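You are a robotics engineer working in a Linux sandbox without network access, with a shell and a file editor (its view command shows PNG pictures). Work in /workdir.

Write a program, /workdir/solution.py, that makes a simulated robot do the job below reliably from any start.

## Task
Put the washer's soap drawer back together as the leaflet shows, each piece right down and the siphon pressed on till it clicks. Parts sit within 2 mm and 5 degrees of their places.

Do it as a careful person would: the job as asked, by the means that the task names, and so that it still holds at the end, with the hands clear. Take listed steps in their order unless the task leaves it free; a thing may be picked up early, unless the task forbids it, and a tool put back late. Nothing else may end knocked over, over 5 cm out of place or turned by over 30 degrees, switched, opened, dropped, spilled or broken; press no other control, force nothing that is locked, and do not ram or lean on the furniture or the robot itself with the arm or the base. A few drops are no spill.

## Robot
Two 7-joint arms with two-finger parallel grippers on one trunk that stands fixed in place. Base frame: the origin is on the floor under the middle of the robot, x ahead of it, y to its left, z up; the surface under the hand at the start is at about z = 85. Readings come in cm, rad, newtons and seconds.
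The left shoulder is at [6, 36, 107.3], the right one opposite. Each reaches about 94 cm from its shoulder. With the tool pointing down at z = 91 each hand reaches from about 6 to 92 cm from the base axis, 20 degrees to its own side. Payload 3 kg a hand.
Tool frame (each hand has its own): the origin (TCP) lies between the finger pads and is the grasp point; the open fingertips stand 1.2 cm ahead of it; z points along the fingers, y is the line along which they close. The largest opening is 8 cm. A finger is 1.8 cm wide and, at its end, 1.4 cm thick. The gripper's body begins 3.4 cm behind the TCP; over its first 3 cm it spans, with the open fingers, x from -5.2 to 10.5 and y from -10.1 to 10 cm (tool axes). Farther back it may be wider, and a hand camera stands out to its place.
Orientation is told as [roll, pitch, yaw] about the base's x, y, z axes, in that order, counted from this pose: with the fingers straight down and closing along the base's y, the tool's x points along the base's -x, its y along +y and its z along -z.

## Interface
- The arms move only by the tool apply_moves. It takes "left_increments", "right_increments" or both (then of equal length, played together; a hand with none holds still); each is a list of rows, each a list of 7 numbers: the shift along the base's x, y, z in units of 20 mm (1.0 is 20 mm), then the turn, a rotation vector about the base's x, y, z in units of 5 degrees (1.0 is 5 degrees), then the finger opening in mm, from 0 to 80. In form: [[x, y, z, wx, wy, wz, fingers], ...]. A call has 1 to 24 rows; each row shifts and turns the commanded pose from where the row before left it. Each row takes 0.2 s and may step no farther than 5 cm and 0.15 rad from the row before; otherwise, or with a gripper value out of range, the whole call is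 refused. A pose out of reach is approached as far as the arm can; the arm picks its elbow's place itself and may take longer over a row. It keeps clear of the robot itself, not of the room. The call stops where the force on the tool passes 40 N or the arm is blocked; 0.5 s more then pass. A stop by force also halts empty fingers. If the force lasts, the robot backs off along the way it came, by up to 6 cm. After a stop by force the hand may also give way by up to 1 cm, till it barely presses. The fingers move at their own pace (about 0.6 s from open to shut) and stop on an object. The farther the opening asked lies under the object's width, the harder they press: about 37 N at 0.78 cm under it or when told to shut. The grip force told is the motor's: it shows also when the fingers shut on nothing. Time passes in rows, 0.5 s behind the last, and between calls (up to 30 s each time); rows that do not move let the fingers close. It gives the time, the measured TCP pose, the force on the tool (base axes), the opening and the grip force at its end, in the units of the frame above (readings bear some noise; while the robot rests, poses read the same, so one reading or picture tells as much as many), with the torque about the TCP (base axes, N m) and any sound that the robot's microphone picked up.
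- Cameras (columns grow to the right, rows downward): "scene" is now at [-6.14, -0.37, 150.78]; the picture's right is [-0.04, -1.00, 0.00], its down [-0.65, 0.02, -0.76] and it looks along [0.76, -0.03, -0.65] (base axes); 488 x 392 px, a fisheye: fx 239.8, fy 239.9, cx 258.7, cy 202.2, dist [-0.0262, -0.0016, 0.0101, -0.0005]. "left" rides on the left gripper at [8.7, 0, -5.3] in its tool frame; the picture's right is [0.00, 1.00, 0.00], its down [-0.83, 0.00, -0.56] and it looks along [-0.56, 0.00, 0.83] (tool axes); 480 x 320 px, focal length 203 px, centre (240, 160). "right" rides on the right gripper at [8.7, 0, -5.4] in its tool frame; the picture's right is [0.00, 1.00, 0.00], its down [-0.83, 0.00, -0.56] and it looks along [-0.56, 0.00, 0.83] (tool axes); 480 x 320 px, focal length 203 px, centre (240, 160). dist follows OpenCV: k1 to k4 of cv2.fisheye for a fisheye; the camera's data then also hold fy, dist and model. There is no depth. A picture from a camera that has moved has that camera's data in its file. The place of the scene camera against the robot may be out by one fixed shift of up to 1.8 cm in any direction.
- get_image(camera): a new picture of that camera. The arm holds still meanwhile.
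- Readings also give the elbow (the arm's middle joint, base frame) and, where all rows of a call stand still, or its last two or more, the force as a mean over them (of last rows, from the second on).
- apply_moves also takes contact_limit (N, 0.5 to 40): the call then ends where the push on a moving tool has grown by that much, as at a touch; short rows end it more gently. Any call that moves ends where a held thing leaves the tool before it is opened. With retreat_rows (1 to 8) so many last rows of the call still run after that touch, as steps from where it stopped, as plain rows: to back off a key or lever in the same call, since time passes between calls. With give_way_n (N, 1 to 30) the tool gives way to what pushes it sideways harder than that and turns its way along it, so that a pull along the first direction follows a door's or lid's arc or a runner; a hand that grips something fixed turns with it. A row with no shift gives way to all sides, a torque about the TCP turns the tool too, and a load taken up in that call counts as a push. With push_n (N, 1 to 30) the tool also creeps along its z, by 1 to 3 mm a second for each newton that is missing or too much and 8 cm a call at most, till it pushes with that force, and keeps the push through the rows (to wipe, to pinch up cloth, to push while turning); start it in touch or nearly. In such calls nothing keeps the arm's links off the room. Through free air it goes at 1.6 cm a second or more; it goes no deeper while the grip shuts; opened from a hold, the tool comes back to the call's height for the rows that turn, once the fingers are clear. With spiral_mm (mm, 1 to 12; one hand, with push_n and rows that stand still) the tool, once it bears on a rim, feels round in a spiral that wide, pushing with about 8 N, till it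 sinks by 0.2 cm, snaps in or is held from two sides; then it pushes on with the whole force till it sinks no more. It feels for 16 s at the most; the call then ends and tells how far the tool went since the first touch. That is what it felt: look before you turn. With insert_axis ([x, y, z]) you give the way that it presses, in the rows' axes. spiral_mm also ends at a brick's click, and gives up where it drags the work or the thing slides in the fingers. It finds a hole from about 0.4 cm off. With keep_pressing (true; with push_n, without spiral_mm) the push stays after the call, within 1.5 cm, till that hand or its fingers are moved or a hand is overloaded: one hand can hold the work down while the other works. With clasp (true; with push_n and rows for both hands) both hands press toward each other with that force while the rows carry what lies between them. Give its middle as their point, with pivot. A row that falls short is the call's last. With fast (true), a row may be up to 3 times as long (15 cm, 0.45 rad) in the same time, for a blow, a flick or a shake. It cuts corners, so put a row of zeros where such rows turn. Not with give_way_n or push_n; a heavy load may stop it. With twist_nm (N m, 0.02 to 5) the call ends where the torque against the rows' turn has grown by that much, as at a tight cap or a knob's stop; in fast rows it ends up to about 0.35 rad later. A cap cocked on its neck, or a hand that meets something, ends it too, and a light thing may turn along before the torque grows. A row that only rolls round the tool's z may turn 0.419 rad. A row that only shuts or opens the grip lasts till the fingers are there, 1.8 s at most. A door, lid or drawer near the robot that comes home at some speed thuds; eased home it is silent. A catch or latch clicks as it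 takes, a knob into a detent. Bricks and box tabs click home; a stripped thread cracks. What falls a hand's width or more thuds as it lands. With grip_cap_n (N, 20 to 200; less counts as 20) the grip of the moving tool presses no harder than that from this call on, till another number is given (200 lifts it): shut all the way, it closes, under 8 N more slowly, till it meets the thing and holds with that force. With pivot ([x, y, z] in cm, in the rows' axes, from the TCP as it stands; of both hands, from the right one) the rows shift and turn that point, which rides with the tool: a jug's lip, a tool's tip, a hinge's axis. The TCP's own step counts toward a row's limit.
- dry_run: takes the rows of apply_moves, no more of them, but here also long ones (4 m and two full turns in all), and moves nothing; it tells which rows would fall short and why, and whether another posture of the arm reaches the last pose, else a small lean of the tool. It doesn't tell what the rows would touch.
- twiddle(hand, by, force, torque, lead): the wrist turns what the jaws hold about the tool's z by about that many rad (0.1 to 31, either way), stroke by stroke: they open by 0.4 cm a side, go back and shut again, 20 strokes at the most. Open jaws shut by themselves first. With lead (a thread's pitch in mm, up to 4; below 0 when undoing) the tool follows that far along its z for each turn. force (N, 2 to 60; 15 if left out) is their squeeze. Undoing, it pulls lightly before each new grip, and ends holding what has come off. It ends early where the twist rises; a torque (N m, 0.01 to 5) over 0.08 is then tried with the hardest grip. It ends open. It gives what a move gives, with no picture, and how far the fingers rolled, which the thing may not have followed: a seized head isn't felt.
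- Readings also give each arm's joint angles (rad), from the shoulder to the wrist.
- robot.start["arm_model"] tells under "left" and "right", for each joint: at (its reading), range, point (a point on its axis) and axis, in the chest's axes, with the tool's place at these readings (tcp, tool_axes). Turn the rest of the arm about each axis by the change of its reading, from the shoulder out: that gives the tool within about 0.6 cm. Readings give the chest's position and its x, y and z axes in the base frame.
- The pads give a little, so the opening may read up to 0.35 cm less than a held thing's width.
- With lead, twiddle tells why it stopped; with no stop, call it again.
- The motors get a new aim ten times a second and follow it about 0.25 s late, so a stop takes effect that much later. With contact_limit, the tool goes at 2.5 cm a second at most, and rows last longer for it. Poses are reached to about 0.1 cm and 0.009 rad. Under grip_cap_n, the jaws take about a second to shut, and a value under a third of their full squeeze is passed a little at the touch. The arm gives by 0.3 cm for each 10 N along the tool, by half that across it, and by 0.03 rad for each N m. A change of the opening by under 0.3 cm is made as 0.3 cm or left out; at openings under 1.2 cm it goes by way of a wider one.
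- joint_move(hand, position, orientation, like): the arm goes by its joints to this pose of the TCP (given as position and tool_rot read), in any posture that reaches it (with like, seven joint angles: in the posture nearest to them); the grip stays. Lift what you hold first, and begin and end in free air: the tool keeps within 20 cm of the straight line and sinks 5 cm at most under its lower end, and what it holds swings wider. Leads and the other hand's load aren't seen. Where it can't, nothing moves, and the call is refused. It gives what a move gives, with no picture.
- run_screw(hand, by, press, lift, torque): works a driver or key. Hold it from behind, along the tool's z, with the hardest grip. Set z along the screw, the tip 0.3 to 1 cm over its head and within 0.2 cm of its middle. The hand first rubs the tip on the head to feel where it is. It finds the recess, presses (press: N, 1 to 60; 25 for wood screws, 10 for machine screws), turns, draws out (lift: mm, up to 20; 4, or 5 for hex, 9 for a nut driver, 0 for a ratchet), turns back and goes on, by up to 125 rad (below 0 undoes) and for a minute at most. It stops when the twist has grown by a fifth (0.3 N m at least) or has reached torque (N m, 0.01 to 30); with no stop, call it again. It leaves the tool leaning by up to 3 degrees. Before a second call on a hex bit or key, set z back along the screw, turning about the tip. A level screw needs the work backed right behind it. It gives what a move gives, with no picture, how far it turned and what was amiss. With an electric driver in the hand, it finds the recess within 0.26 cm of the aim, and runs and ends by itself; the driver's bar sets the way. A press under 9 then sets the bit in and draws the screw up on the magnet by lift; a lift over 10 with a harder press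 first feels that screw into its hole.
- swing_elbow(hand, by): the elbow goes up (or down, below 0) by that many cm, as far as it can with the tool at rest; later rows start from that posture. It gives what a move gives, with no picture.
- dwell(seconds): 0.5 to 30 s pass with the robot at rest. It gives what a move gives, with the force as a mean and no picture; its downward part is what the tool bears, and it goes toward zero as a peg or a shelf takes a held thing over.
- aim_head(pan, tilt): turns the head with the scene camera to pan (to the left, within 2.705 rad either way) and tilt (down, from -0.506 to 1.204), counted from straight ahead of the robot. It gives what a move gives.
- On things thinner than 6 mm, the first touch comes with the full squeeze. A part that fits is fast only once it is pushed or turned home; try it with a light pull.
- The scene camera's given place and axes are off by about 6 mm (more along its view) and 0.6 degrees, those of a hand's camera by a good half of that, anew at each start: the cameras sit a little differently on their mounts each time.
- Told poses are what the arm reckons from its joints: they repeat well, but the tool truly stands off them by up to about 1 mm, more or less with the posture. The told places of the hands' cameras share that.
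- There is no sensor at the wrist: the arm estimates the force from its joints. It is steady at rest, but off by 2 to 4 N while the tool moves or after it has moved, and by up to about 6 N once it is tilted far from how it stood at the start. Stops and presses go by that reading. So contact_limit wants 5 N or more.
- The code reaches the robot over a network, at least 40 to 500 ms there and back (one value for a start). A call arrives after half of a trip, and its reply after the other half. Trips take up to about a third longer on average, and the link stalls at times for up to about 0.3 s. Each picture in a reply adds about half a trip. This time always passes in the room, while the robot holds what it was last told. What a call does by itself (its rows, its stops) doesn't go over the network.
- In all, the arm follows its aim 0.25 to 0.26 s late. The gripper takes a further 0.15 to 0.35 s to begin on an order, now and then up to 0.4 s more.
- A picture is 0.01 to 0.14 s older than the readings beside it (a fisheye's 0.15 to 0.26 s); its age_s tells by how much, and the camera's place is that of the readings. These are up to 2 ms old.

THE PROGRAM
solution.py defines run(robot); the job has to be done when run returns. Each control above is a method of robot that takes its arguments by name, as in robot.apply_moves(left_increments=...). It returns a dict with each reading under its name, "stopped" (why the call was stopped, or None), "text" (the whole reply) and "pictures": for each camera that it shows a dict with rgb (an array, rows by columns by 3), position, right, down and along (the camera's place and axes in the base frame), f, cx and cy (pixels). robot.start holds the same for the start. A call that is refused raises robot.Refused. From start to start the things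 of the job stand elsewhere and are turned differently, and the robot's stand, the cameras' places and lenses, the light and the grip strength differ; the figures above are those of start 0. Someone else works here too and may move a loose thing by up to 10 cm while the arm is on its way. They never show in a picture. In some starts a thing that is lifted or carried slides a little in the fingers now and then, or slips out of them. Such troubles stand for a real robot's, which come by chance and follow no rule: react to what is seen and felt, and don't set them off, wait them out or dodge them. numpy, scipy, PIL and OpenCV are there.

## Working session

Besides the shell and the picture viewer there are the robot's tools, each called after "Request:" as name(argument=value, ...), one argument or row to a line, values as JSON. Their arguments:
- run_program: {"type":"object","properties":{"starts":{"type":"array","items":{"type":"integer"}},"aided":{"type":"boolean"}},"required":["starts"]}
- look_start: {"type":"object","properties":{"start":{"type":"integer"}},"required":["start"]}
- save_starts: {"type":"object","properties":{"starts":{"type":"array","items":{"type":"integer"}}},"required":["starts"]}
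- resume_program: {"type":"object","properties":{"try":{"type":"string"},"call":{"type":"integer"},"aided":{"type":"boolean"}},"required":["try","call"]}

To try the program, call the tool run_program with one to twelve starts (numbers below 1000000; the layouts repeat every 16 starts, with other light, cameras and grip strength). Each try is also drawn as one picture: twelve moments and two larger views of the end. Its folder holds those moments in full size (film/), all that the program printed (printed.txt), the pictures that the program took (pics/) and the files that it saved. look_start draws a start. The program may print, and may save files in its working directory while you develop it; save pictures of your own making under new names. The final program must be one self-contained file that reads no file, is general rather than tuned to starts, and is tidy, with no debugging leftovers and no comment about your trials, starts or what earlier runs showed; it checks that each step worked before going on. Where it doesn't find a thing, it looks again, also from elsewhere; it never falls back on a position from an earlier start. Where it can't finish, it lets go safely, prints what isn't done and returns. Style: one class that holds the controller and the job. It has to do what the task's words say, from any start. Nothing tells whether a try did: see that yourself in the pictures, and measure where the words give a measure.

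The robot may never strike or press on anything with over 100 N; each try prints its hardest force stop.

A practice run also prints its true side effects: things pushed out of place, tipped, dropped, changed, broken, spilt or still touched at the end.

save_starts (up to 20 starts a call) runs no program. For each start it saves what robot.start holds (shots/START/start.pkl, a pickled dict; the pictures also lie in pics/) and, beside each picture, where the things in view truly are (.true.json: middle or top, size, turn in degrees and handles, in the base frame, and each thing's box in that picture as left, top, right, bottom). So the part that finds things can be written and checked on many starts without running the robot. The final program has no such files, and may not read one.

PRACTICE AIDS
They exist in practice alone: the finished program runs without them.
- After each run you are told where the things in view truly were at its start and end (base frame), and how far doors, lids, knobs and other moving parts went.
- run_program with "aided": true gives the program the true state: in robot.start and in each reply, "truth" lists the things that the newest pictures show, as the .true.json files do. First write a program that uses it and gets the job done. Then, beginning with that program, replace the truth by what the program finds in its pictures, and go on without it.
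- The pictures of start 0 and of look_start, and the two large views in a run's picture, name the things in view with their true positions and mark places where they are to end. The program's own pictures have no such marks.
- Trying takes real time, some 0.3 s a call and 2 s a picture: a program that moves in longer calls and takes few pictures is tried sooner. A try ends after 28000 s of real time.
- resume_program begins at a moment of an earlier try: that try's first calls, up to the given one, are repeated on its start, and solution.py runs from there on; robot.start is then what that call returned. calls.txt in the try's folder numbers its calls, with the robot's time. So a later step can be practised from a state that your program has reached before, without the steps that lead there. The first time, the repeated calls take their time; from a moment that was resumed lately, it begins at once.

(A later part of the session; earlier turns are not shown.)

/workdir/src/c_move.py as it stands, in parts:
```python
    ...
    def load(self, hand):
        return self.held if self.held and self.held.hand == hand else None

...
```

```bash
cd /workdir && cat src/dev.py rp.py dv.sh t1.py t3.py; ls runs
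```

```text
# ======== DEV ONLY ========
import pickle, time, traceback
NAMES = {"liquid gate": "gate", "drawer divider": "divider", "softener siphon": "siphon", "softener cover": "cover",
         "drawer front": "front", "soap drawer shell": "shell", "drawer kit board": "mat"}
CENTRE = {"gate": (0, 0, 3.3), "divider": (0, 0, 3.3), "siphon": (0, 0, 3.4), "cover": (0, 0, 1.25),
          "front": (0, -0.35, 3.5), "shell": (0, 0, 2.5), "mat": (0, 0, 0.15)}
np.set_printoptions(precision=2, suppress=True, linewidth=200)


class Recorder:
    def __init__(self, robot):
        self.r, self.start, self.Refused = robot, robot.start, robot.Refused
        self.log, self.truth, self.n, self.snaps = [("start", {}, robot.start)], {}, 0, {}

    def __getattr__(self, name):
        def call(**k):
            o = getattr(self.r, name)(**k)
            self.n += 1
            self.log.append((name, k, o))
            for t in o.get("truth") or []:
                if t["name"] in NAMES:
                    self.truth[NAMES[t["name"]]] = dict(t, n=self.n)
            if name == "dry_run" and "short" in o["text"]:
                print("   dry:", o["text"][:160].replace("\n", " "))
            if name == "apply_moves":
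                extra = [l for l in o["text"].split("\n") if l.split(":")[0].split("_")[0] not in
                         ("time", "left", "right", "chest position", "chest axes", "head pan, tilt") and "allow a turn" not in l and l.strip()]
                h = "left" if "left_increments" in k else "right"
                if extra or "contact_limit" in k:
                    print(f"   #{self.n} {h} {o[h + '_position']} F{o[h + '_force']} gap {o[h + '_finger_gap']}", " | ".join(extra)[:170])
            return o
        return call


class Dev(DrawerJob):
    def versus(self, name, pose=None):
        pose = self.places.get(name) if pose is None else pose
        if pose is None:
            return f"{name}: unknown"
        c, t = carry(pose, CENTRE[name]), self.robot.truth.get(name)
        s = f"{name} {c} yaw {heading(-pose[:3, 1]):.1f} tilt {np.degrees(np.arccos(np.clip(pose[2, 2], -1, 1))):.1f}"
        if t:
            s += f" | err {c - t['centre']} yaw {t['yaw']} tilt {t['tilt']} age {self.robot.n - t['n']}"
        return s

    def take_view(self, camera):
        view = super().take_view(camera)
        view.n = self.robot.n
        state = {k: v for k, v in vars(self).items() if k not in ("robot", "state")}
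        self.robot.snaps[view.n] = pickle.dumps((camera, state, dict(self.state, pictures=None), dict(self.robot.truth)))
        return view

    def best_fit(self, name, poses, views, *a, **k):
        pose, agreement = super().best_fit(name, poses, views, *a, **k)
        print(f"   #{self.robot.n} fit {len(poses)}x{len(views)} {agreement:.2f}", self.versus(name, pose) if pose is not None else name)
        return pose, agreement

    def calibrate(self, views):
        super().calibrate(views)
        print("  mounts", {h: np.r_[e[:3], np.degrees(e[3:])] for h, e in self.mount_error.items()}, self.gain)
        for name in self.places:
            print("    ", self.versus(name), f"{self.agreement(name, self.places[name], views):.2f}")

    def measure_hold(self, views, with_shell):
        before = self.held.grasp.pose
        super().measure_hold(views, with_shell)
        d = inverse(self.held.grasp.pose) @ before
        print("   hold change", d[:3, 3], np.degrees(rotation_vector(d)), "|", self.versus(self.held.name))
        if with_shell:
            print("        ", self.versus("shell"), f"{self.agreement('shell', self.places['shell'], views):.2f}")

    def pick(self, way):
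        print(f"#{self.robot.n} t={self.state['time']:.0f} PICK {way.name} {way.hand} cost {way.cost:.1f} open {way.opening:.1f} w {way.grasp.width}",
              self.posture(way.hand, self.places[way.name] @ way.grasp.pose), "in piece", way.grasp.pose[:3, 3], way.grasp.pose[:3, 2])
        super().pick(way)

    def hand_over(self, second, meeting):
        print(f"#{self.robot.n} t={self.state['time']:.0f} HANDOVER", self.posture(self.held.hand, meeting @ self.held.grasp.pose),
              self.posture(OTHER[self.held.hand], meeting @ second.pose))
        super().hand_over(second, meeting)

    def insert(self, seat, opening):
        print(f"#{self.robot.n} t={self.state['time']:.0f} INSERT {self.held.name} {self.held.hand}", self.posture(self.held.hand, seat @ self.held.grasp.pose), opening)
        super().insert(seat, opening)

    def lay_aside(self, *a, **k):
        print(f"#{self.robot.n} t={self.state['time']:.0f} ASIDE {self.held.name}")
        super().lay_aside(*a, **k)

    def search(self, name):
        print(f"#{self.robot.n} t={self.state['time']:.0f} SEARCH {name}")
        super().search(name)


def run(robot):
    import builtins
    rec = Recorder(robot)
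    t0 = time.process_time()
    out = open("dev.txt", "w")

    def both(*a, **k):
        builtins.print(*a, file=out, flush=True)
        line = " ".join(map(str, a))
        if not line.startswith(("#", " ")):
            builtins.print(f"[{rec.n}]", line[:110] if "Traceback" not in line else line)
    globals()["print"] = both
    try:
        Dev(rec).run()
    except Exception:
        print(traceback.format_exc())
    print("cpu", round(time.process_time() - t0), "calls", rec.n, "pictures", sum(l[0] == "get_image" for l in rec.log))
    if True:
        pickle.dump(rec.snaps, open("snaps.pkl", "wb"))
        slim = [(n, k, dict(o, pictures={c: dict(p, rgb=None) for c, p in (o.get("pictures") or {}).items()})) for n, k, o in rec.log]
        pickle.dump(slim, open("log.pkl", "wb"))
"""offline access to a run: job,views = at(run, [call numbers]); job state is that of the LAST view"""
import pickle,cv2,numpy as np,glob,importlib
import clean as S
from clean import *
np.set_printoptions(precision=2,suppress=True,linewidth=200)
NAMES = {"liquid gate": "gate", "drawer divider": "divider", "softener siphon": "siphon", "softener cover": "cover","drawer front": "front", "soap drawer shell": "shell", "drawer kit board": "mat"}
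CENTRE = {"gate": (0, 0, 3.3), "divider": (0, 0, 3.3), "siphon": (0, 0, 3.4), "cover": (0, 0, 1.25),"front": (0, -0.35, 3.5), "shell": (0, 0, 2.5), "mat": (0, 0, 0.15)}
_c={}
def rdir(run): return '/workdir/runs/%03d_start%d'%run
def data(run):
    d=rdir(run)
    if d not in _c: _c[d]=(pickle.load(open(d+'/log.pkl','rb')),pickle.load(open(d+'/snaps.pkl','rb')))
    return _c[d]
def pics(run): return [(n,pickle.loads(b)[0]) for n,b in data(run)[1].items()]
def picfile(run,n):
    fs=sorted(glob.glob(rdir(run)+'/pics/*.png'),key=lambda f:int(f.split('/')[-1].split('_')[0]))
    fs=[f for f in fs if not f.split('/')[-1].startswith('000')]
    return fs[list(data(run)[1]).index(n)]
class R:
    Refused=ValueError
    def get_image(s,camera): return {'pictures':{camera:s.p}}
def at(run,ns,state_from=None):
    log,snaps=data(run); views=[]
    j=DrawerJob.__new__(DrawerJob); j.robot=R()
    last=pickle.loads(snaps[state_from or ns[-1]])
    for n in ns:
        cam,state,rd,truth=pickle.loads(snaps[n])
        vars(j).update(last[1]); j.state=rd
        j.robot.p=dict(log[n][2]['pictures'][cam],rgb=cv2.imread(picfile(run,n))[...,::-1])
        v=j.take_view(cam); v.n=n; v.truth=truth; views.append(v)
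    j.truth=truth
    return j,views
def overlay(j,v,poses=None,sc=3,crop=None,reach=3,flip=True):
    im=cv2.resize(np.ascontiguousarray(v.picture['rgb'][...,::-1]),None,fx=sc,fy=sc,interpolation=cv2.INTER_CUBIC)
    allq=[]
    for name,pose in (poses if poses is not None else j.places).items():
        pts=j.outline(v,name,pose)[0]
        if not len(pts): continue
        q=j.project(v,pts)[0]; allq.append(q)
        t=j.trace(v,name,pose,reach)
        for p in t.pixels: cv2.circle(im,tuple(np.int32((p+.5)*sc*16-8)),24,(0,255,0),-1,cv2.LINE_AA,4)
        for p in q: cv2.circle(im,tuple(np.int32((p+.5)*sc*16-8)),20,(0,0,255),-1,cv2.LINE_AA,4)
    if crop and allq:
        q=np.vstack(allq); a=np.maximum((q.min(0)-crop)*sc,0).astype(int); b=((q.max(0)+crop)*sc).astype(int); im=im[a[1]:b[1],a[0]:b[0]]
    if flip and v.camera!='scene': im=np.ascontiguousarray(im[::-1,::-1])
    cv2.putText(im,f'{v.n}{v.camera[0]}',(4,14),0,.5,(0,255,255),1)
    return im
def sheet(ims,cols=2,out='/workdir/v/a.png',maxw=1500):
    H=max(i.shape[0] for i in ims);W=max(i.shape[1] for i in ims)
    ims=[cv2.copyMakeBorder(i,0,H-i.shape[0],0,W-i.shape[1],0) for i in ims]
    while len(ims)%cols: ims.append(np.zeros_like(ims[0]))
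    im=np.vstack([np.hstack(ims[i:i+cols]) for i in range(0,len(ims),cols)])
    if im.shape[1]>maxw: im=cv2.resize(im,None,fx=maxw/im.shape[1],fy=maxw/im.shape[1],interpolation=cv2.INTER_AREA)
    cv2.imwrite(out,im)
def err(j,name,pose,truth=None):
    t=(truth or j.truth).get(name); c=carry(pose,CENTRE[name])
    return f"{name} {c} yaw {heading(-pose[:3,1]):.1f} tilt {np.degrees(np.arccos(np.clip(pose[2,2],-1,1))):.1f}"+(f" err {c-t['centre']} ({t['yaw']},{t['tilt']})" if t else '')
#!/bin/bash
# dv.sh RUN START [from] [to]  : compact dev log
f=$(printf "/workdir/runs/%03d_start%d/dev.txt" $1 $2)
awk -v a=${3:-0} -v b=${4:-99999} '{ if (match($0,/#[0-9]+/)) n=substr($0,RSTART+1,RLENGTH-1)+0; if (n>=a && n<=b) print }' $f | sed -e 's/stopped in row \([0-9]*\) ([a-z]* hand): the force on the tool changed.*/TOUCH r\1/' -e 's/ age 0//' -e 's/  */ /g' | uniq | cut -c1-170
from rp import *
from collections import Counter
def why(j,hand,name,pose,grasp,obst):
    tool=pose@grasp.pose
    if tool[2,2]>=-0.6: return 'tilt'
    if j.strain(hand,tool)==np.inf: return 'strain'
    above=[j.lifted(tool,grasp.width,Record(name=name,grasp=grasp)),j.lifted(tool@shift(z=-HOVER),grasp.width)]
    if max(j.strain(hand,o) for o in above)==np.inf: return 'above'
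    op=grasp.width+.9
    g=clearance(hand_boxes(tool,op),j.ground())
    if g<=(-0.3 if grasp.on_ground else .02): return 'ground %.1f'%g
    for k,b in dict(leaflet=placed(j.places['mat'],LEAFLET),keep=placed(j.places['mat'],KEEP_OUT),things=j.things([name])).items():
        r=clearance(joined(hand_boxes(tool@shift(z=-back),op) for back in (0,2,HOVER)),b)
        if r<.12: return k+' %.1f'%r
    return 'ok'
if __name__=='__main__':
  for run,n,name in (((11,4),-1,'siphon'),((11,3),-1,'siphon'),((11,12),225,'siphon'),((11,1),-1,'cover'),((11,12),-1,'cover'),((11,2),333,'cover')):
    ns=[p[0] for p in pics(run)]
    j,v=at(run,[[k for k in ns if k>n][0] if n>0 else ns[-1]])
    if name not in j.places:
        ns4=[k for k in ns if k<=n or n<0][-4:]
        j,v=at(run,ns4); j.spot(name,v,j.last_seen[name],(20,20))
    print(run,name,err(j,name,j.places[name]),'mat',j.places['mat'][:3,3])
    for hand in SIDES:
        print('  pick',hand,dict(Counter(why(j,hand,name,j.places[name],g,None) for g in MODELS[name].grasps)))
        if name=='cover': print('  seat',hand,dict(Counter(why(j,hand,name,j.seats(name)[0],g,None) for g in MODELS[name].grasps if g.final)))
from rp import *
import time
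for run in [(11,2),(11,1),(11,3)]:
    ns=[p[0] for p in pics(run)]
    j,v=at(run,ns[1:13],state_from=ns[13])
    for k in('cover','siphon'): j.places.pop(k)
    top=j.places['mat'][2,3]; t=time.time()
    r=j.candidates('cover',v,j.places['mat'][:2,3],(26,44),[top,top-1.1],range(0,360,15)); print(run,len(r),time.time()-t)
    for p in r[:8]:
        c=shift(*carry(p,MODELS['cover'].middle))
        for q in (p,c@turn(z=180)@inverse(c)@p):
            f,a=j.best_fit('cover',[q],v,(.7,.7,.4,.1,.1,.15))
            print('   %.2f'%a,'sunk %.2f'%-clearance(placed(f,MODELS['cover'].boxes),j.ground()),err(j,'cover',f,v[-1].truth) if f is not None else '')
    break
002_start11
003_start0
004_start0
005_start0
006_start11
007_start0
008_start0
009_start0
010_start0
011_start1
011_start12
011_start2
011_start3
011_start4
```

```bash
cd /workdir && cat truth_table.py && python3 truth_table.py $(seq 0 15) | cut -c1-220 | head -70; ./dv.sh 10 0 | tail -32
```

```text
import json,glob,pickle,sys
names=['drawer kit board','soap drawer shell','drawer front','liquid gate','drawer divider','softener siphon','softener cover','leaflet']
for s in map(int,sys.argv[1:]):
    T={}
    for c in ['scene','left','right']:
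        for t in json.load(open(f'shots/{s}/pics/000_{c}.true.json'))['things']:
            T.setdefault(t['name'],t)
    st=pickle.load(open(f'shots/{s}/start.pkl','rb'))
    print('==',s,st['left_position'],st['right_position'],st['left_tool_rot'],st['head pan, tilt'],st['chest position'])
    for n in names:
        t=T.get(n)
        if t: print('  ',n,t['centre'],t['size'],t['yaw'],t['tilt'],t['foot_top_z'])
    print('   others',[(n,T[n]['centre'][:2]) for n in T if n not in names])
== 0 [54.91, 20.82, 111.68] [54.85, -21.23, 118.74] [0.0, 0.0, 0.0] [-0.037, 0.709] [0.01, 0.01, 107.31]
   drawer kit board [55.5, -4.0, 86.2] [56.0, 19.0, 2.5] -90.0 0 [85.0, 87.5]
   soap drawer shell [55.5, -5.2, 88.6] [20.0, 12.2, 5.0] -90.0 0 [86.1, 91.1]
   drawer front [49.9, 19.7, 89.6] [2.3, 13.6, 7.0] 135.0 0 [86.1, 93.1]
   liquid gate [50.3, 11.5, 89.4] [0.3, 5.5, 6.6] -90.0 0 [86.1, 92.7]
   drawer divider [58.8, 11.5, 89.4] [0.3, 4.4, 6.6] -90.0 0 [86.1, 92.7]
   softener siphon [53.3, -25.0, 87.0] [1.8, 1.8, 6.8] 168.0 90 [85.9, 88.0]
   softener cover [66.2, -31.9, 86.8] [9.5, 5.1, 2.5] 20.0 13 [84.9, 88.8]
   leaflet [71.7, 10.0, 99.7] [42.0, 12.1, 29.5] -90.0 0 [85.0, 114.5]
   others [('button press lever', [79.3, -20.1]), ('laundry brush', [51.0, 33.0]), ('press ram', [80.0, -17.0]), ('laundry soap bar', [51.0, 50.0]), ('ultrasonic timer', [75.7, -41.5]), ('laundry scale tare button', [68.
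== 1 [45.7, 26.84, 114.88] [65.36, -17.8, 119.59] [0.0, 0.0, 0.0] [0.098, 0.62] [-0.01, -0.0, 107.3]
   drawer kit board [80.5, 6.0, 86.2] [56.0, 19.0, 2.5] -90.0 0 [85.0, 87.5]
   soap drawer shell [80.5, 4.8, 88.6] [20.0, 12.2, 5.0] -90.0 0 [86.1, 91.1]
   drawer front [81.3, 28.7, 89.6] [2.3, 13.6, 7.0] -49.0 0 [86.1, 93.1]
   liquid gate [75.3, 21.5, 89.4] [0.3, 5.5, 6.6] -90.0 0 [86.1, 92.7]
   drawer divider [83.8, 21.5, 89.4] [0.3, 4.4, 6.6] -90.0 0 [86.1, 92.7]
   softener siphon [81.5, -20.8, 87.0] [1.8, 1.8, 6.8] 6.0 90 [86.1, 87.9]
   softener cover [75.2, -11.9, 87.3] [9.5, 5.1, 2.5] -46.0 0 [86.1, 88.6]
   others [('button press lever', [104.3, -10.1]), ('button blank', [76.0, -43.0]), ('laundry brush', [76.0, 43.0])]
== 2 [55.34, 33.49, 121.42] [47.43, -10.21, 121.34] [0.0, 0.002, 0.0] [0.065, 0.628] [0.0, -0.01, 107.31]
   soap drawer shell [70.5, 4.8, 88.6] [20.0, 12.2, 5.0] -90.0 0 [86.1, 91.1]
   drawer front [72.5, 28.9, 89.6] [2.3, 13.6, 7.0] -56.0 0 [86.1, 93.1]
   liquid gate [65.3, 21.5, 89.4] [0.3, 5.5, 6.6] -90.0 0 [86.1, 92.7]
   drawer divider [73.8, 21.5, 89.4] [0.3, 4.4, 6.6] -90.0 0 [86.1, 92.7]
   softener siphon [78.9, -4.5, 87.0] [1.8, 1.8, 6.8] 86.0 90 [86.1, 87.9]
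   softener cover [64.1, -22.9, 87.2] [9.5, 5.1, 2.5] -51.0 13 [84.8, 89.5]
   leaflet [86.7, 20.0, 99.7] [42.0, 12.1, 29.5] -90.0 0 [85.0, 114.5]
   others [('laundry brush', [66.0, 43.0])]
== 3 [59.96, 16.69, 112.17] [62.27, -25.55, 121.51] [0.0, 0.0, -0.002] [-0.204, 0.84] [0.0, 0.01, 107.29]
   drawer kit board [70.5, -4.0, 86.2] [56.0, 19.0, 2.5] -90.0 0 [85.0, 87.5]
   soap drawer shell [70.5, -5.2, 88.6] [20.0, 12.2, 5.0] -90.0 0 [86.1, 91.1]
   drawer front [62.3, 20.7, 89.6] [2.3, 13.6, 7.0] -68.0 0 [86.1, 93.1]
   liquid gate [65.3, 11.5, 89.4] [0.3, 5.5, 6.6] -90.0 0 [86.1, 92.7]
   drawer divider [73.8, 11.5, 89.4] [0.3, 4.4, 6.6] -90.0 0 [86.1, 92.7]
   softener siphon [87.3, -27.5, 85.9] [1.8, 1.8, 6.8] -11.0 90 [84.7, 87.1]
   softener cover [63.3, -31.2, 87.4] [9.5, 5.1, 2.5] 46.0 15 [84.9, 90.0]
   leaflet [86.7, 10.0, 99.7] [42.0, 12.1, 29.5] -90.0 0 [85.0, 114.5]
   others [('laundry brush', [66.0, 33.0]), ('button press lever', [94.3, -20.1]), ('press ram', [95.0, -17.0]), ('laundry soap bar', [66.0, 50.0])]
== 4 [66.68, 21.02, 114.15] [53.22, -32.5, 114.26] [0.0, 0.0, 0.0] [-0.14, 0.894] [0.01, -0.0, 107.28]
   drawer kit board [65.5, -9.0, 86.2] [56.0, 19.0, 2.5] -90.0 0 [85.0, 87.5]
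   soap drawer shell [65.5, -10.2, 88.6] [20.0, 12.2, 5.0] -90.0 0 [86.1, 91.1]
   drawer front [54.7, 10.0, 89.4] [2.3, 13.6, 7.0] -86.0 8 [85.0, 93.9]
   liquid gate [60.3, 6.5, 89.4] [0.3, 5.5, 6.6] -90.0 0 [86.1, 92.7]
   drawer divider [68.8, 6.5, 89.4] [0.3, 4.4, 6.6] -90.0 0 [86.1, 92.7]
   softener siphon [73.6, -24.4, 87.0] [1.8, 1.8, 6.8] 134.0 90 [85.9, 88.0]
   softener cover [64.8, -35.1, 87.3] [9.5, 5.1, 2.5] -104.0 0 [86.1, 88.6]
   leaflet [81.7, 5.0, 99.7] [42.0, 12.1, 29.5] -90.0 0 [85.0, 114.5]
   others [('laundry brush', [61.0, 28.0]), ('print key', [91.0, 32.0]), ('button press lever', [89.3, -25.1]), ('laundry soap bar', [61.0, 45.0]), ('button blank', [61.0, -58.0]), ('laundry scale tare button', [78.7, 49
== 5 [49.22, 30.94, 120.74] [61.45, -21.96, 114.82] [-0.002, 0.0, 0.0] [-0.091, 0.862] [0.0, -0.0, 107.3]
   drawer kit board [65.5, 6.0, 86.2] [56.0, 19.0, 2.5] -90.0 0 [85.0, 87.5]
   soap drawer shell [65.5, 4.8, 88.6] [20.0, 12.2, 5.0] -90.0 0 [86.1, 91.1]
   drawer front [60.0, 28.4, 89.6] [2.3, 13.6, 7.0] -104.0 0 [86.1, 93.1]
   liquid gate [60.3, 21.5, 89.4] [0.3, 5.5, 6.6] -90.0 0 [86.1, 92.7]
   drawer divider [68.8, 21.5, 89.4] [0.3, 4.4, 6.6] -90.0 0 [86.1, 92.7]
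   softener siphon [67.7, -9.4, 87.0] [1.8, 1.8, 6.8] 64.0 90 [86.1, 87.9]
   softener cover [64.3, -22.2, 87.3] [9.5, 5.1, 2.5] -75.0 0 [86.1, 88.6]
   others [('button press lever', [89.3, -10.1]), ('press ram', [90.0, -7.0]), ('button blank', [61.0, -43.0]), ('ultrasonic timer', [85.7, -31.5]), ('belt buckle', [65.5, -44.0]), ('laundry brush', [61.0, 43.0]), ('butt
== 6 [47.79, 21.65, 118.46] [54.58, -28.35, 119.59] [0.0, 0.0, 0.0] [-0.056, 0.658] [0.02, -0.0, 107.31]
   drawer kit board [70.5, -4.0, 86.2] [56.0, 19.0, 2.5] -90.0 0 [85.0, 87.5]
   soap drawer shell [70.5, -5.2, 88.6] [20.0, 12.2, 5.0] -90.0 0 [86.1, 91.1]
   drawer front [75.7, 21.7, 89.6] [2.3, 13.6, 7.0] 170.0 0 [86.1, 93.1]
   liquid gate [65.3, 11.5, 89.4] [0.3, 5.5, 6.6] -90.0 0 [86.1, 92.7]
   drawer divider [73.8, 11.5, 89.4] [0.3, 4.4, 6.6] -90.0 0 [86.1, 92.7]
   softener siphon [85.5, -17.4, 85.9] [1.8, 1.8, 6.8] -129.0 90 [84.6, 87.2]
   softener cover [68.2, -31.3, 87.3] [9.5, 5.1, 2.5] -23.0 0 [86.1, 88.6]
   others [('laundry brush', [66.0, 33.0]), ('button press lever', [94.3, -20.1]), ('button blank', [66.0, -53.0])]
== 7 [48.31, 22.02, 113.49] [53.28, -15.89, 112.96] [0.0, 0.002, 0.0] [-0.213, 0.73] [-0.01, 0.0, 107.29]
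   drawer kit board [70.5, 1.0, 86.2] [56.0, 19.0, 2.5] -90.0 0 [85.0, 87.5]
   soap drawer shell [70.5, -0.2, 88.6] [20.0, 12.2, 5.0] -90.0 0 [86.1, 91.1]
   drawer front [64.1, 23.8, 89.6] [2.3, 13.6, 7.0] 124.0 0 [86.1, 93.1]awk: fatal: cannot open file `/workdir/runs/010_start0/dev.txt' for reading: No such file or directory
```

```bash
cd /workdir && cat > layouts.py <<'E'
import json
N={'soap drawer shell':'shell','drawer front':'front','softener siphon':'siphon','softener cover':'cover'}
def layout(s):
    T={}
    for c in ['scene','left','right']:
        for t in json.load(open(f'/workdir/shots/{s}/pics/000_{c}.true.json'))['things']:
            if t['name'] in N: T.setdefault(N[t['name']],t)
    return T
if __name__=='__main__':
    for s in range(16):
        T=layout(s); b=[T['shell']['centre'][0],T['shell']['centre'][1]+1.2]
        print(s,[round(x,1) for x in b],*[(n[0],round(T[n]['centre'][0]-b[0],1),round(T[n]['centre'][1]-b[1],1),round(T[n]['centre'][2]-86.1,1),T[n]['yaw'],T[n]['tilt']) for n in('front','siphon','cover') if n in T])
E
python3 layouts.py; ./dv.sh 11 12 | head -60 | cut -c1-150
```

```text
0 [55.5, -4.0] ('f', -5.6, 23.7, 3.5, 135.0, 0) ('s', -2.2, -21.0, 0.9, 168.0, 90) ('c', 10.7, -27.9, 0.7, 20.0, 13)
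1 [80.5, 6.0] ('f', 0.8, 22.7, 3.5, -49.0, 0) ('s', 1.0, -26.8, 0.9, 6.0, 90) ('c', -5.3, -17.9, 1.2, -46.0, 0)
2 [70.5, 6.0] ('f', 2.0, 22.9, 3.5, -56.0, 0) ('s', 8.4, -10.5, 0.9, 86.0, 90) ('c', -6.4, -28.9, 1.1, -51.0, 13)
3 [70.5, -4.0] ('f', -8.2, 24.7, 3.5, -68.0, 0) ('s', 16.8, -23.5, -0.2, -11.0, 90) ('c', -7.2, -27.2, 1.3, 46.0, 15)
4 [65.5, -9.0] ('f', -10.8, 19.0, 3.3, -86.0, 8) ('s', 8.1, -15.4, 0.9, 134.0, 90) ('c', -0.7, -26.1, 1.2, -104.0, 0)
5 [65.5, 6.0] ('f', -5.5, 22.4, 3.5, -104.0, 0) ('s', 2.2, -15.4, 0.9, 64.0, 90) ('c', -1.2, -28.2, 1.2, -75.0, 0)
6 [70.5, -4.0] ('f', 5.2, 25.7, 3.5, 170.0, 0) ('s', 15.0, -13.4, -0.2, -129.0, 90) ('c', -2.3, -27.3, 1.2, -23.0, 0)
7 [70.5, 1.0] ('f', -6.4, 22.8, 3.5, 124.0, 0) ('s', 11.6, -20.3, 0.3, 116.0, 81) ('c', 2.0, -21.5, 1.2, 12.0, 0)
8 [70.5, 6.0] ('f', -0.5, 23.0, 3.5, -64.0, 0) ('s', 9.0, -16.2, 0.9, 102.0, 90) ('c', -7.6, -18.3, 1.2, -108.0, 0)
9 [70.5, 1.0] ('f', -4.0, 24.3, 3.5, -88.0, 0) ('s', -9.1, -21.3, 0.9, 110.0, 90) ('c', 10.1, -20.7, 1.1, 154.0, 12)
10 [65.5, 6.0] ('f', -2.9, 20.1, 3.5, 78.0, 0) ('s', 2.1, -22.4, 0.9, -171.0, 90) ('c', -8.5, -22.8, 1.2, -136.0, 0)
11 [60.5, 1.0] ('f', 0.2, 20.8, 3.5, -72.0, 0) ('s', 1.2, -26.1, 0.9, -149.0, 90) ('c', -5.8, -18.4, 1.2, 178.0, 0)
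12 [65.5, -4.0] ('f', -0.1, 12.4, 3.5, -94.0, 0) ('s', 6.0, -14.6, 0.9, -130.0, 90) ('c', -3.2, -26.1, 1.2, 41.0, 0)
13 [65.5, -4.0] ('f', 3.8, 27.5, 3.5, 6.0, 0) ('s', 9.1, -10.2, 0.9, -18.0, 90) ('c', -7.3, -22.2, 1.2, 95.0, 0)
14 [70.5, -4.0] ('f', -6.8, 22.2, 3.5, 115.0, 0) ('s', 8.8, -22.2, 0.9, 3.0, 90) ('c', -7.6, -20.4, 1.2, -111.0, 0)
15 [65.5, 1.0] ('f', -4.1, 18.5, 3.5, 92.0, 0) ('s', -4.6, -16.2, 0.9, 130.0, 90) ('c', 4.8, -28.7, 1.1, -16.0, 19)
 #7 fit 2x1 0.42 mat [68.62 -4.03 86.3 ] yaw -90.5 tilt 0.0 | err [ 3.12 -0.03 0.1 ] yaw -90.0 tilt 0 age 5
 #51 fit 3x12 0.35 shell [65.63 -5.28 88.9 ] yaw -90.4 tilt 0.3 | err [ 0.13 -0.08 0.3 ] yaw -90.0 tilt 0
 mounts {'left': array([-0.25, -0.47, 0.06, -0.28, -0.06, 0.13]), 'right': array([ 0.17, -0.25, -0.95, 0.21, 0.2 , -0.28])} {'left': array([0.97, 1. ,
 mat [65.41 -3.99 86.22] yaw -89.8 tilt 0.1 | err [-0.09 0.01 0.02] yaw -90.0 tilt 0 0.75
 shell [65.41 -5.15 88.65] yaw -89.8 tilt 0.1 | err [-0.09 0.05 0.05] yaw -90.0 tilt 0 0.83
 #51 fit 1x12 0.43 gate [60.15 11.55 89.48] yaw -89.8 tilt 0.4 | err [-0.15 0.05 0.08] yaw -90.0 tilt 0
 #51 fit 1x12 0.38 divider [68.65 11.52 89.39] yaw -89.5 tilt 0.2 | err [-0.15 0.02 -0.01] yaw -90.0 tilt 0
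 #51 fit 7x12 0.68 front [65.31 8.42 89.66] yaw -93.8 tilt 0.7 | err [-0.09 0.02 0.06] yaw -94.0 tilt 0
 #51 fit 7x12 0.72 cover [ 62.24 -30.03 87.44] yaw 40.9 tilt 0.3 | err [-0.06 0.07 0.14] yaw 41.0 tilt 0
 #51 fit 7x12 0.77 siphon [ 71.49 -18.48 87.13] yaw 144.6 tilt 90.0 | err [-0.01 0.12 0.13] yaw -130.0 tilt 90
 mounts {'left': array([-0.26, -0.48, 0.06, -0.29, -0.05, 0.14]), 'right': array([ 0.17, -0.24, -0.95, 0.22, 0.21, -0.28])} {'left': array([0.97, 1. ,
 mat [65.41 -3.97 86.21] yaw -89.8 tilt 0.0 | err [-0.09 0.03 0.01] yaw -90.0 tilt 0 0.87
 shell [65.4 -5.15 88.62] yaw -89.8 tilt 0.3 | err [-0.1 0.05 0.02] yaw -90.0 tilt 0 0.85
 gate [60.15 11.57 89.47] yaw -89.8 tilt 0.8 | err [-0.15 0.07 0.07] yaw -90.0 tilt 0 0.74
 divider [68.66 11.56 89.41] yaw -89.7 tilt 0.2 | err [-0.14 0.06 0.01] yaw -90.0 tilt 0 0.58
 front [65.31 8.49 89.63] yaw -93.6 tilt 0.1 | err [-0.09 0.09 0.03] yaw -94.0 tilt 0 0.81
 cover [ 62.22 -30.08 87.43] yaw 41.0 tilt 0.6 | err [-0.08 0.02 0.13] yaw 41.0 tilt 0 0.77
 siphon [ 71.48 -18.5 87.09] yaw 144.7 tilt 90.0 | err [-0.02 0.1 0.09] yaw -130.0 tilt 90 0.82
#51 t=77 PICK front left cost 0.0 open 3.2 w 1.6 [ 65.27 8.84 92.77 -0.65 -10.04 -3.61] in piece [-0.06 0. 6.64] [ 0.17 0. -0.98]
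 #58 fit 1x1 0.87 front [65.42 8.42 89.64] yaw -93.6 tilt 0.1 | err [0.02 0.02 0.04] yaw -94.0 tilt 0
 #61 left [65.41, 8.72, 92.72] F[0.9, -0.2, 1.2] gap 3.19 
 #64 left [65.38, 8.76, 98.49] F[0.4, 0.2, -0.6] gap 0.0 stopped in row 5 (left hand): the held thing left the tool; the commanded pose is now the mea
gate: the front has slipped out of the fingers
#64 t=117 SEARCH front
 #79 fit 7x4 0.84 front [65.14 8.47 89.66] yaw -93.4 tilt 0.1 | err [-0.16 -0.03 0.06] yaw -93.0 tilt 0
#79 t=139 PICK front right cost 0.0 open 3.2 w 1.6 [ 65.1 8.82 92.8 -0.5 -10.06 -3.46] in piece [-0.06 0. 6.64] [ 0.17 0. -0.98]
 #85 fit 1x1 0.80 front [65.31 8.5 89.67] yaw -93.4 tilt 0.1 | err [0.01 0. 0.07] yaw -93.0 tilt 0
 #88 right [65.32, 8.95, 92.78] F[0.5, -0.7, 0.8] gap 3.19 
#91 t=163 ASIDE front
 dry: right hand would fall short: row 9, 10, 12, 13, 14 (row 9: the arm would meet the other arm; short by 1.2 cm and 0.07 rad; no clear posture reac
 dry: right hand would fall short: row 10, 11, 12 (row 10: the arm would meet the other arm; short by 1.5 cm and 0.07 rad; no clear posture reaches th
 dry: right hand would fall short: row 10, 11, 12, 13 (row 10: the arm would meet the other arm; short by 0.8 cm and 0.035 rad; no clear posture reach
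 #101 right [44.94, 16.32, 91.69] F[0.6, -0.4, 0.3] gap 1.53 TOUCH r10
#103 t=182 PICK gate left cost 0.0 open 1.9 w 0.3 [60.16 11.53 92.27 0.81 0.17 0.18] in piece [0. 0. 6.1] [ 0. 0. -1.]
 #110 fit 1x1 0.78 gate [60.09 11.5 89.47] yaw -89.2 tilt 0.6 | err [-0.21 -0. 0.07] yaw -90.0 tilt 0
 #113 left [60.07, 11.41, 92.26] F[-0.1, -0.6, 0.6] gap 1.89 
#116 t=203 INSERT gate left [62.96 -8.66 92.6 -0.02 -0.48 0.21] 1.9000000000000001
 #125 fit 1x2 0.77 gate [63.14 -8.69 96.48] yaw -89.8 tilt 1.4 | err [-0.06 0.01 0.08] yaw -90.0 tilt 0
 hold change [-0.03 -0.02 -0. ] [-0.24 -1.16 -0.32] | gate [63.05 -8.69 96.44] yaw -89.7 tilt 1.3 | err [-0.15 0.01 0.04] yaw -90.0 tilt 0
 shell [65.36 -5.2 88.64] yaw -89.8 tilt 0.3 | err [-0.14 -0. 0.04] yaw -90.0 tilt 0 0.72
 #127 left [62.9, -8.7, 93.24] F[0.0, 0.2, 0.1] gap 0.21 
 #128 left [62.84, -8.73, 92.68] F[0.3, -0.1, 2.1] gap 0.21 TOUCH r9
 #132 fit 1x2 0.64 gate [62.93 -8.75 89.77] yaw -89.7 tilt 0.3 | err [-0.07 -0.05 -0.03] yaw -90.0 tilt 0
#132 t=226 PICK divider left cost 0.0 open 1.9 w 0.3 [68.6 11.56 92.35 -0.05 -9.82 0.27] in piece [-0.06 0. 6.24] [ 0.17 0. -0.98]
 #139 fit 1x1 0.64 divider [68.63 11.46 89.41] yaw -90.0 tilt 0.3 | err [-0.17 -0.04 0.01] yaw -90.0 tilt 0
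 #142 left [68.6, 11.45, 92.32] F[0.8, 0.2, 0.5] gap 1.91 
#145 t=247 INSERT divider left [ 68.3 -5.19 92.76 0.11 -10.25 0.24] 1.9000000000000001
 #153 fit 1x2 0.52 divider [68.38 -5.23 96.49] yaw -89.9 tilt 1.3 | err [-0.12 -0.03 0.09] yaw -90.0 tilt 0
 #153 fit 21x2 0.53 divider [68.39 -5.23 96.5 ] yaw -89.9 tilt 0.8 | err [-0.11 -0.03 0.1 ] yaw -90.0 tilt 0
 hold change [ 0.04 -0.06 -0.05] [-0.12 -1. -0.18] | divider [68.3 -5.23 96.47] yaw -89.8 tilt 1.2 | err [-0.2 -0.03 0.07] yaw -90.0 tilt 0
 shell [65.32 -5.23 88.64] yaw -89.9 tilt 0.3 | err [-0.18 -0.03 0.04] yaw -90.0 tilt 0 0.73
 #155 left [68.3, -5.13, 93.34] F[0.9, 1.1, 1.5] gap 0.21 
 #156 left [68.3, -5.19, 92.7] F[-1.5, 1.1, 8.1] gap 0.21 
 #160 fit 1x2 0.37 divider [68.33 -5.25 89.83] yaw -90.1 tilt 0.3 | err [-0.17 -0.05 0.03] yaw -90.0 tilt 0
siphon: there is no way to take the siphon
#160 t=268 SEARCH siphon
 #175 fit 7x4 0.85 siphon [ 71.32 -18.33 87.1 ] yaw 144.5 tilt 89.8 | err [-0.08 0.17 0.1 ] yaw 145.0 tilt 90
siphon: there is no way to take the siphon
#175 t=285 SEARCH siphon
 #188 fit 7x4 0.82 siphon [ 71.32 -18.33 87.09] yaw 144.7 tilt 89.9 | err [-0.08 0.17 0.09] yaw 145.0 tilt 90
```

```bash
cd /workdir && for s in 1 2; do ./dv.sh 11 $s | grep -A9 "INSERT siphon" | cut -c1-150; done; cat lg.py; grep -n "INSERT front" -A22 runs/010_start0/printed.txt | cut -c1-170
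```

```text
#143 t=303 INSERT siphon left [ 83.29 -2.35 93.08 0.16 -30.26 -179.81] 3.0
 #152 fit 1x2 0.63 siphon [83.43 -2.25 94.59] yaw -89.9 tilt 0.9 | err [ 0.03 0.15 -0.01] yaw 165.0 tilt 1
 hold change [-0.32 -0.09 0.4 ] [0.12 0.23 0.06] | siphon [83.4 -2.24 94.58] yaw -89.9 tilt 0.7 | err [ 0. 0.16 -0.02] yaw 165.0 tilt 1
 shell [80.41 4.88 88.58] yaw -89.9 tilt 0.5 | err [-0.09 0.08 -0.02] yaw -90.0 tilt 0 0.79
 #155 fit 1x2 0.58 siphon [83.42 -2.26 93.93] yaw -89.9 tilt 0.5 | err [0.02 0.14 0.03] yaw 165.0 tilt 1
 #155 fit 21x2 0.58 siphon [83.43 -2.26 93.95] yaw -89.9 tilt 0.4 | err [0.03 0.14 0.05] yaw 165.0 tilt 1
 hold change [ 0.06 -0.01 -0. ] [-0. -0.36 -0. ] | siphon [83.4 -2.25 93.92] yaw -89.9 tilt 0.3 | err [0. 0.15 0.02] yaw 165.0 tilt 1
 shell [80.42 4.88 88.55] yaw -89.9 tilt 0.5 | err [-0.08 0.08 -0.05] yaw -90.0 tilt 0 0.79
 #157 left [83.16, -2.42, 94.19] F[1.7, 0.5, -0.5] gap 1.29 
 #158 left [83.15, -2.4, 93.89] F[2.0, 0.3, 2.0] gap 1.29 TOUCH r9
#141 t=257 INSERT siphon left [ 73.34 -2.47 92.98 15.01 -26.57 -150.24] 3.0
 #152 fit 1x2 0.57 siphon [74.01 -2.15 94.49] yaw -60.0 tilt 13.7 | err [ 0.01 0.05 -0.11] yaw 177.0 tilt 18
 #152 fit 21x2 0.62 siphon [73.95 -2.19 94.49] yaw -60.0 tilt 16.5 | err [-0.05 0.01 -0.11] yaw 177.0 tilt 18
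 hold change [-0.53 0.05 0.63] [ 0.09 16.53 0.02] | siphon [74.11 -2.11 94.34] yaw -60.0 tilt 16.9 | err [ 0.11 0.09 -0.26] yaw 177.0 tilt 18
 shell [70.66 4.83 88.47] yaw -90.3 tilt 0.5 | err [ 0.16 0.03 -0.13] yaw -90.0 tilt 0 0.67
 #155 fit 1x2 0.67 siphon [73.46 -2.56 93.72] yaw -60.5 tilt 0.9 | err [-0.04 -0.06 -0.28] yaw 177.0 tilt 1
 hold change [ 0.02 0.07 -0.09] [ 0.48 -0.08 0.09] | siphon [73.56 -2.51 93.85] yaw -60.5 tilt 0.6 | err [ 0.06 -0.01 -0.15] yaw 177.0 tilt 1
 shell [70.6 4.77 88.48] yaw -90.2 tilt 0.5 | err [ 0.1 -0.03 -0.12] yaw -90.0 tilt 0 0.72
 #157 left [73.65, -2.23, 94.26] F[2.2, 0.9, -0.6] gap 1.29 
 #158 left [73.7, -2.23, 93.96] F[1.2, 2.0, 0.3] gap 1.29 TOUCH r9
import pickle,sys,numpy as np
from scipy.spatial.transform import Rotation as Rot
np.set_printoptions(precision=2,suppress=True,linewidth=200)
log=pickle.load(open(sys.argv[1]+'/log.pkl','rb'))
a,b=int(sys.argv[2]),int(sys.argv[3]); hs=sys.argv[4:] or ['left','right']
cmd={h:(np.array(log[0][2][h+'_position']),Rot.from_euler('xyz',log[0][2][h+'_tool_rot'])) for h in('left','right')}
for i,(n,k,o) in enumerate(log):
    if n!='apply_moves': continue
    h='left' if 'left_increments' in k else 'right'
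    p,R=cmd[h]
    for r in k[h+'_increments']:
        p=p+2*np.array(r[:3]); R=Rot.from_rotvec(np.radians(5*np.array(r[3:6])))*R
    q,Q=np.array(o[h+'_position']),Rot.from_euler('xyz',o[h+'_tool_rot'])
    if a<=i<=b and h in hs: print(i,h[0],len(k[h+'_increments']),q,np.degrees(o[h+'_tool_rot']).round(0),'lag',q-p,np.degrees((Q*R.inv()).as_rotvec()),'elb',np.round(o[h+'_elbow']),'q',np.degrees(o[h+'_joint angles']).round(0),'STOP' if o['stopped'] else '')
    cmd[h]=(q,Q) if o['stopped'] else (p,R)
77:#209 t=337 INSERT front left [ 55.5    5.53  92.93   0.17 -10.51  -0.47] 3.2
78-   #219 fit 1x2 0.81 front [55.58  5.31 96.61] yaw -90.8 tilt 1.1 | err [ 0.18  0.11 -0.09] yaw -91.0 tilt 1 age 0
79-   hold change [-0.09  0.09  0.01] [-0.92 -0.26  0.37] | front [55.56  5.31 96.67] yaw -90.8 tilt 1.3 | err [ 0.16  0.11 -0.03] yaw -91.0 tilt 1 age 0
80-         shell [55.41 -5.29 88.56] yaw -90.3 tilt 0.6 | err [ 0.01 -0.09 -0.04] yaw -90.0 tilt 0 age 0 0.61
81-   #221 left [55.25, 5.43, 97.66] F[-0.5, 2.2, 2.1] gap 1.57 stopped in row 6 (left hand): the force on the tool changed by as much as was asked; the commanded pose no
82-front: the front has caught on its way down
83:#222 t=362 INSERT front left [ 55.33   5.43  92.86  -0.75 -10.31  -0.03] 3.2
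84-   #232 fit 1x2 0.86 front [55.45  5.14 96.59] yaw -90.2 tilt 0.6 | err [ 0.15  0.04 -0.11] yaw -90.0 tilt 1 age 0
85-   hold change [-0.04 -0.01 -0.02] [ 0.11  0.42 -0.15] | front [55.43  5.14 96.65] yaw -90.2 tilt 0.6 | err [ 0.13  0.04 -0.05] yaw -90.0 tilt 1 age 0
86-         shell [55.44 -5.12 88.51] yaw -90.4 tilt 0.7 | err [ 0.04  0.08 -0.09] yaw -90.0 tilt 0 age 0 0.68
87-   #234 left [55.28, 5.58, 93.34] F[-1.2, 1.1, -0.6] gap 1.57 
88-   #235 left [55.31, 5.59, 92.89] F[-0.2, 1.3, 1.0] gap 1.57 stopped in row 8 (left hand): the force on the tool changed by as much as was asked; the commanded pose no
89-   #239 fit 1x2 0.88 front [55.46  5.33 89.62] yaw -89.9 tilt 0.3 | err [ 0.16  0.13 -0.18] yaw -90.0 tilt 0 age 0
90-The drawer is back together.
91-cpu 22 calls 243 pictures 46
```

```bash
cd /workdir && for s in 1 2; do ./dv.sh 11 $s 158 165 | cut -c1-200; done; python3 - <<'E'
import pickle
log=pickle.load(open('runs/011_start1/log.pkl','rb'))
for i in (157,158,159,160): print(i,log[i][2]['text'][-700:] if i==159 else '', log[i][2]['left_position'],log[i][2]['left_force'],log[i][2]['stopped'], [k for k in log[i][2] if 'left' not in k and 'right' not in k])
E
```

```text
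 #158 left [83.15, -2.4, 93.89] F[2.0, 0.3, 2.0] gap 1.29 TOUCH r9
 #159 left [83.35, -2.46, 93.76] F[-1.2, 0.2, 20.9] gap 1.29 heard: snap
 #163 fit 1x2 0.52 siphon [83.42 -2.33 89.74] yaw -89.9 tilt 1.1 | err [-0.08 0.17 -0.36] yaw 165.0 tilt 0
#163 t=343 PICK cover right cost 0.1 open 2.4 w 0.8 [ 73.74 -10.28 88.47 0.52 -0.53 134.49] in piece [0. 2.15 2.25] [ 0. 0. -1.]
 #158 left [73.7, -2.23, 93.96] F[1.2, 2.0, 0.3] gap 1.29 TOUCH r9
 #159 left [73.74, -2.23, 93.8] F[1.1, 2.8, 19.6] gap 1.29 heard: snap
 #163 fit 1x2 0.61 siphon [73.51 -2.5 89.91] yaw -60.2 tilt 0.8 | err [ 0.01 -0.1 -0.19] yaw 178.0 tilt 0
#163 t=299 PICK cover right cost 1.3 open 6.7 w 5.1 [ 61.86 -20.49 87.69 -12.07 -21.3 125.64] in piece [ 0. 3.38 -0.19] [ 0. -0.5 0.87]
157  [83.16, -2.42, 94.19] [1.7, 0.5, -0.5] None ['stopped', 'text', 'time', 'chest position', 'chest axes', 'head pan, tilt', 'truth', 'pictures']
158  [83.15, -2.4, 93.89] [2.0, 0.3, 2.0] stopped in row 9 (left hand): the force on the tool changed by as much as was asked; the commanded pose now lies on the row's line, as far along as the tool got ['stopped', 'text', 'time', 'chest position', 'chest axes', 'head pan, tilt', 'truth', 'pictures']
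159 .9]
left_torque: [0.08, 0.37, 0.13]
left_finger_gap: 1.29
left_grip_force: 34.0
left_joint angles: [0.471, 1.004, 0.026, 1.016, -0.414, 0.672, -2.391]
left_elbow: [33.6, 21.71, 117.3]
right_position: [75.32, -16.32, 105.78]
right_tool_rot: [0.001, -0.609, 1.04]
right_force: [-0.1, -1.6, -2.4]
right_torque: [0.33, -0.19, 0.03]
right_finger_gap: 8.0
right_grip_force: 0.1
right_joint angles: [0.255, 0.372, -0.049, 1.731, 0.714, 0.733, -1.295]
right_elbow: [24.6, -31.51, 133.72]
left joints allow a turn about the tool's z of: [1.396, -4.887]
chest position: [-0.08, 0.02, 107.29]
chest axes: [[1.0, 0.0, 0.0006], [0.0, 1.0, -0.0001], [-0.0006, 0.0001, 1.0]]
head pan, tilt: [0.0, 0.721]
heard: snap [83.35, -2.46, 93.76] [-1.2, 0.2, 20.9] None ['stopped', 'text', 'time', 'chest position', 'chest axes', 'head pan, tilt', 'heard', 'truth', 'pictures']
160  [83.38, -2.47, 93.77] [2.5, -1.5, 1.2] None ['stopped', 'text', 'time', 'chest position', 'chest axes', 'head pan, tilt', 'truth', 'pictures']
```

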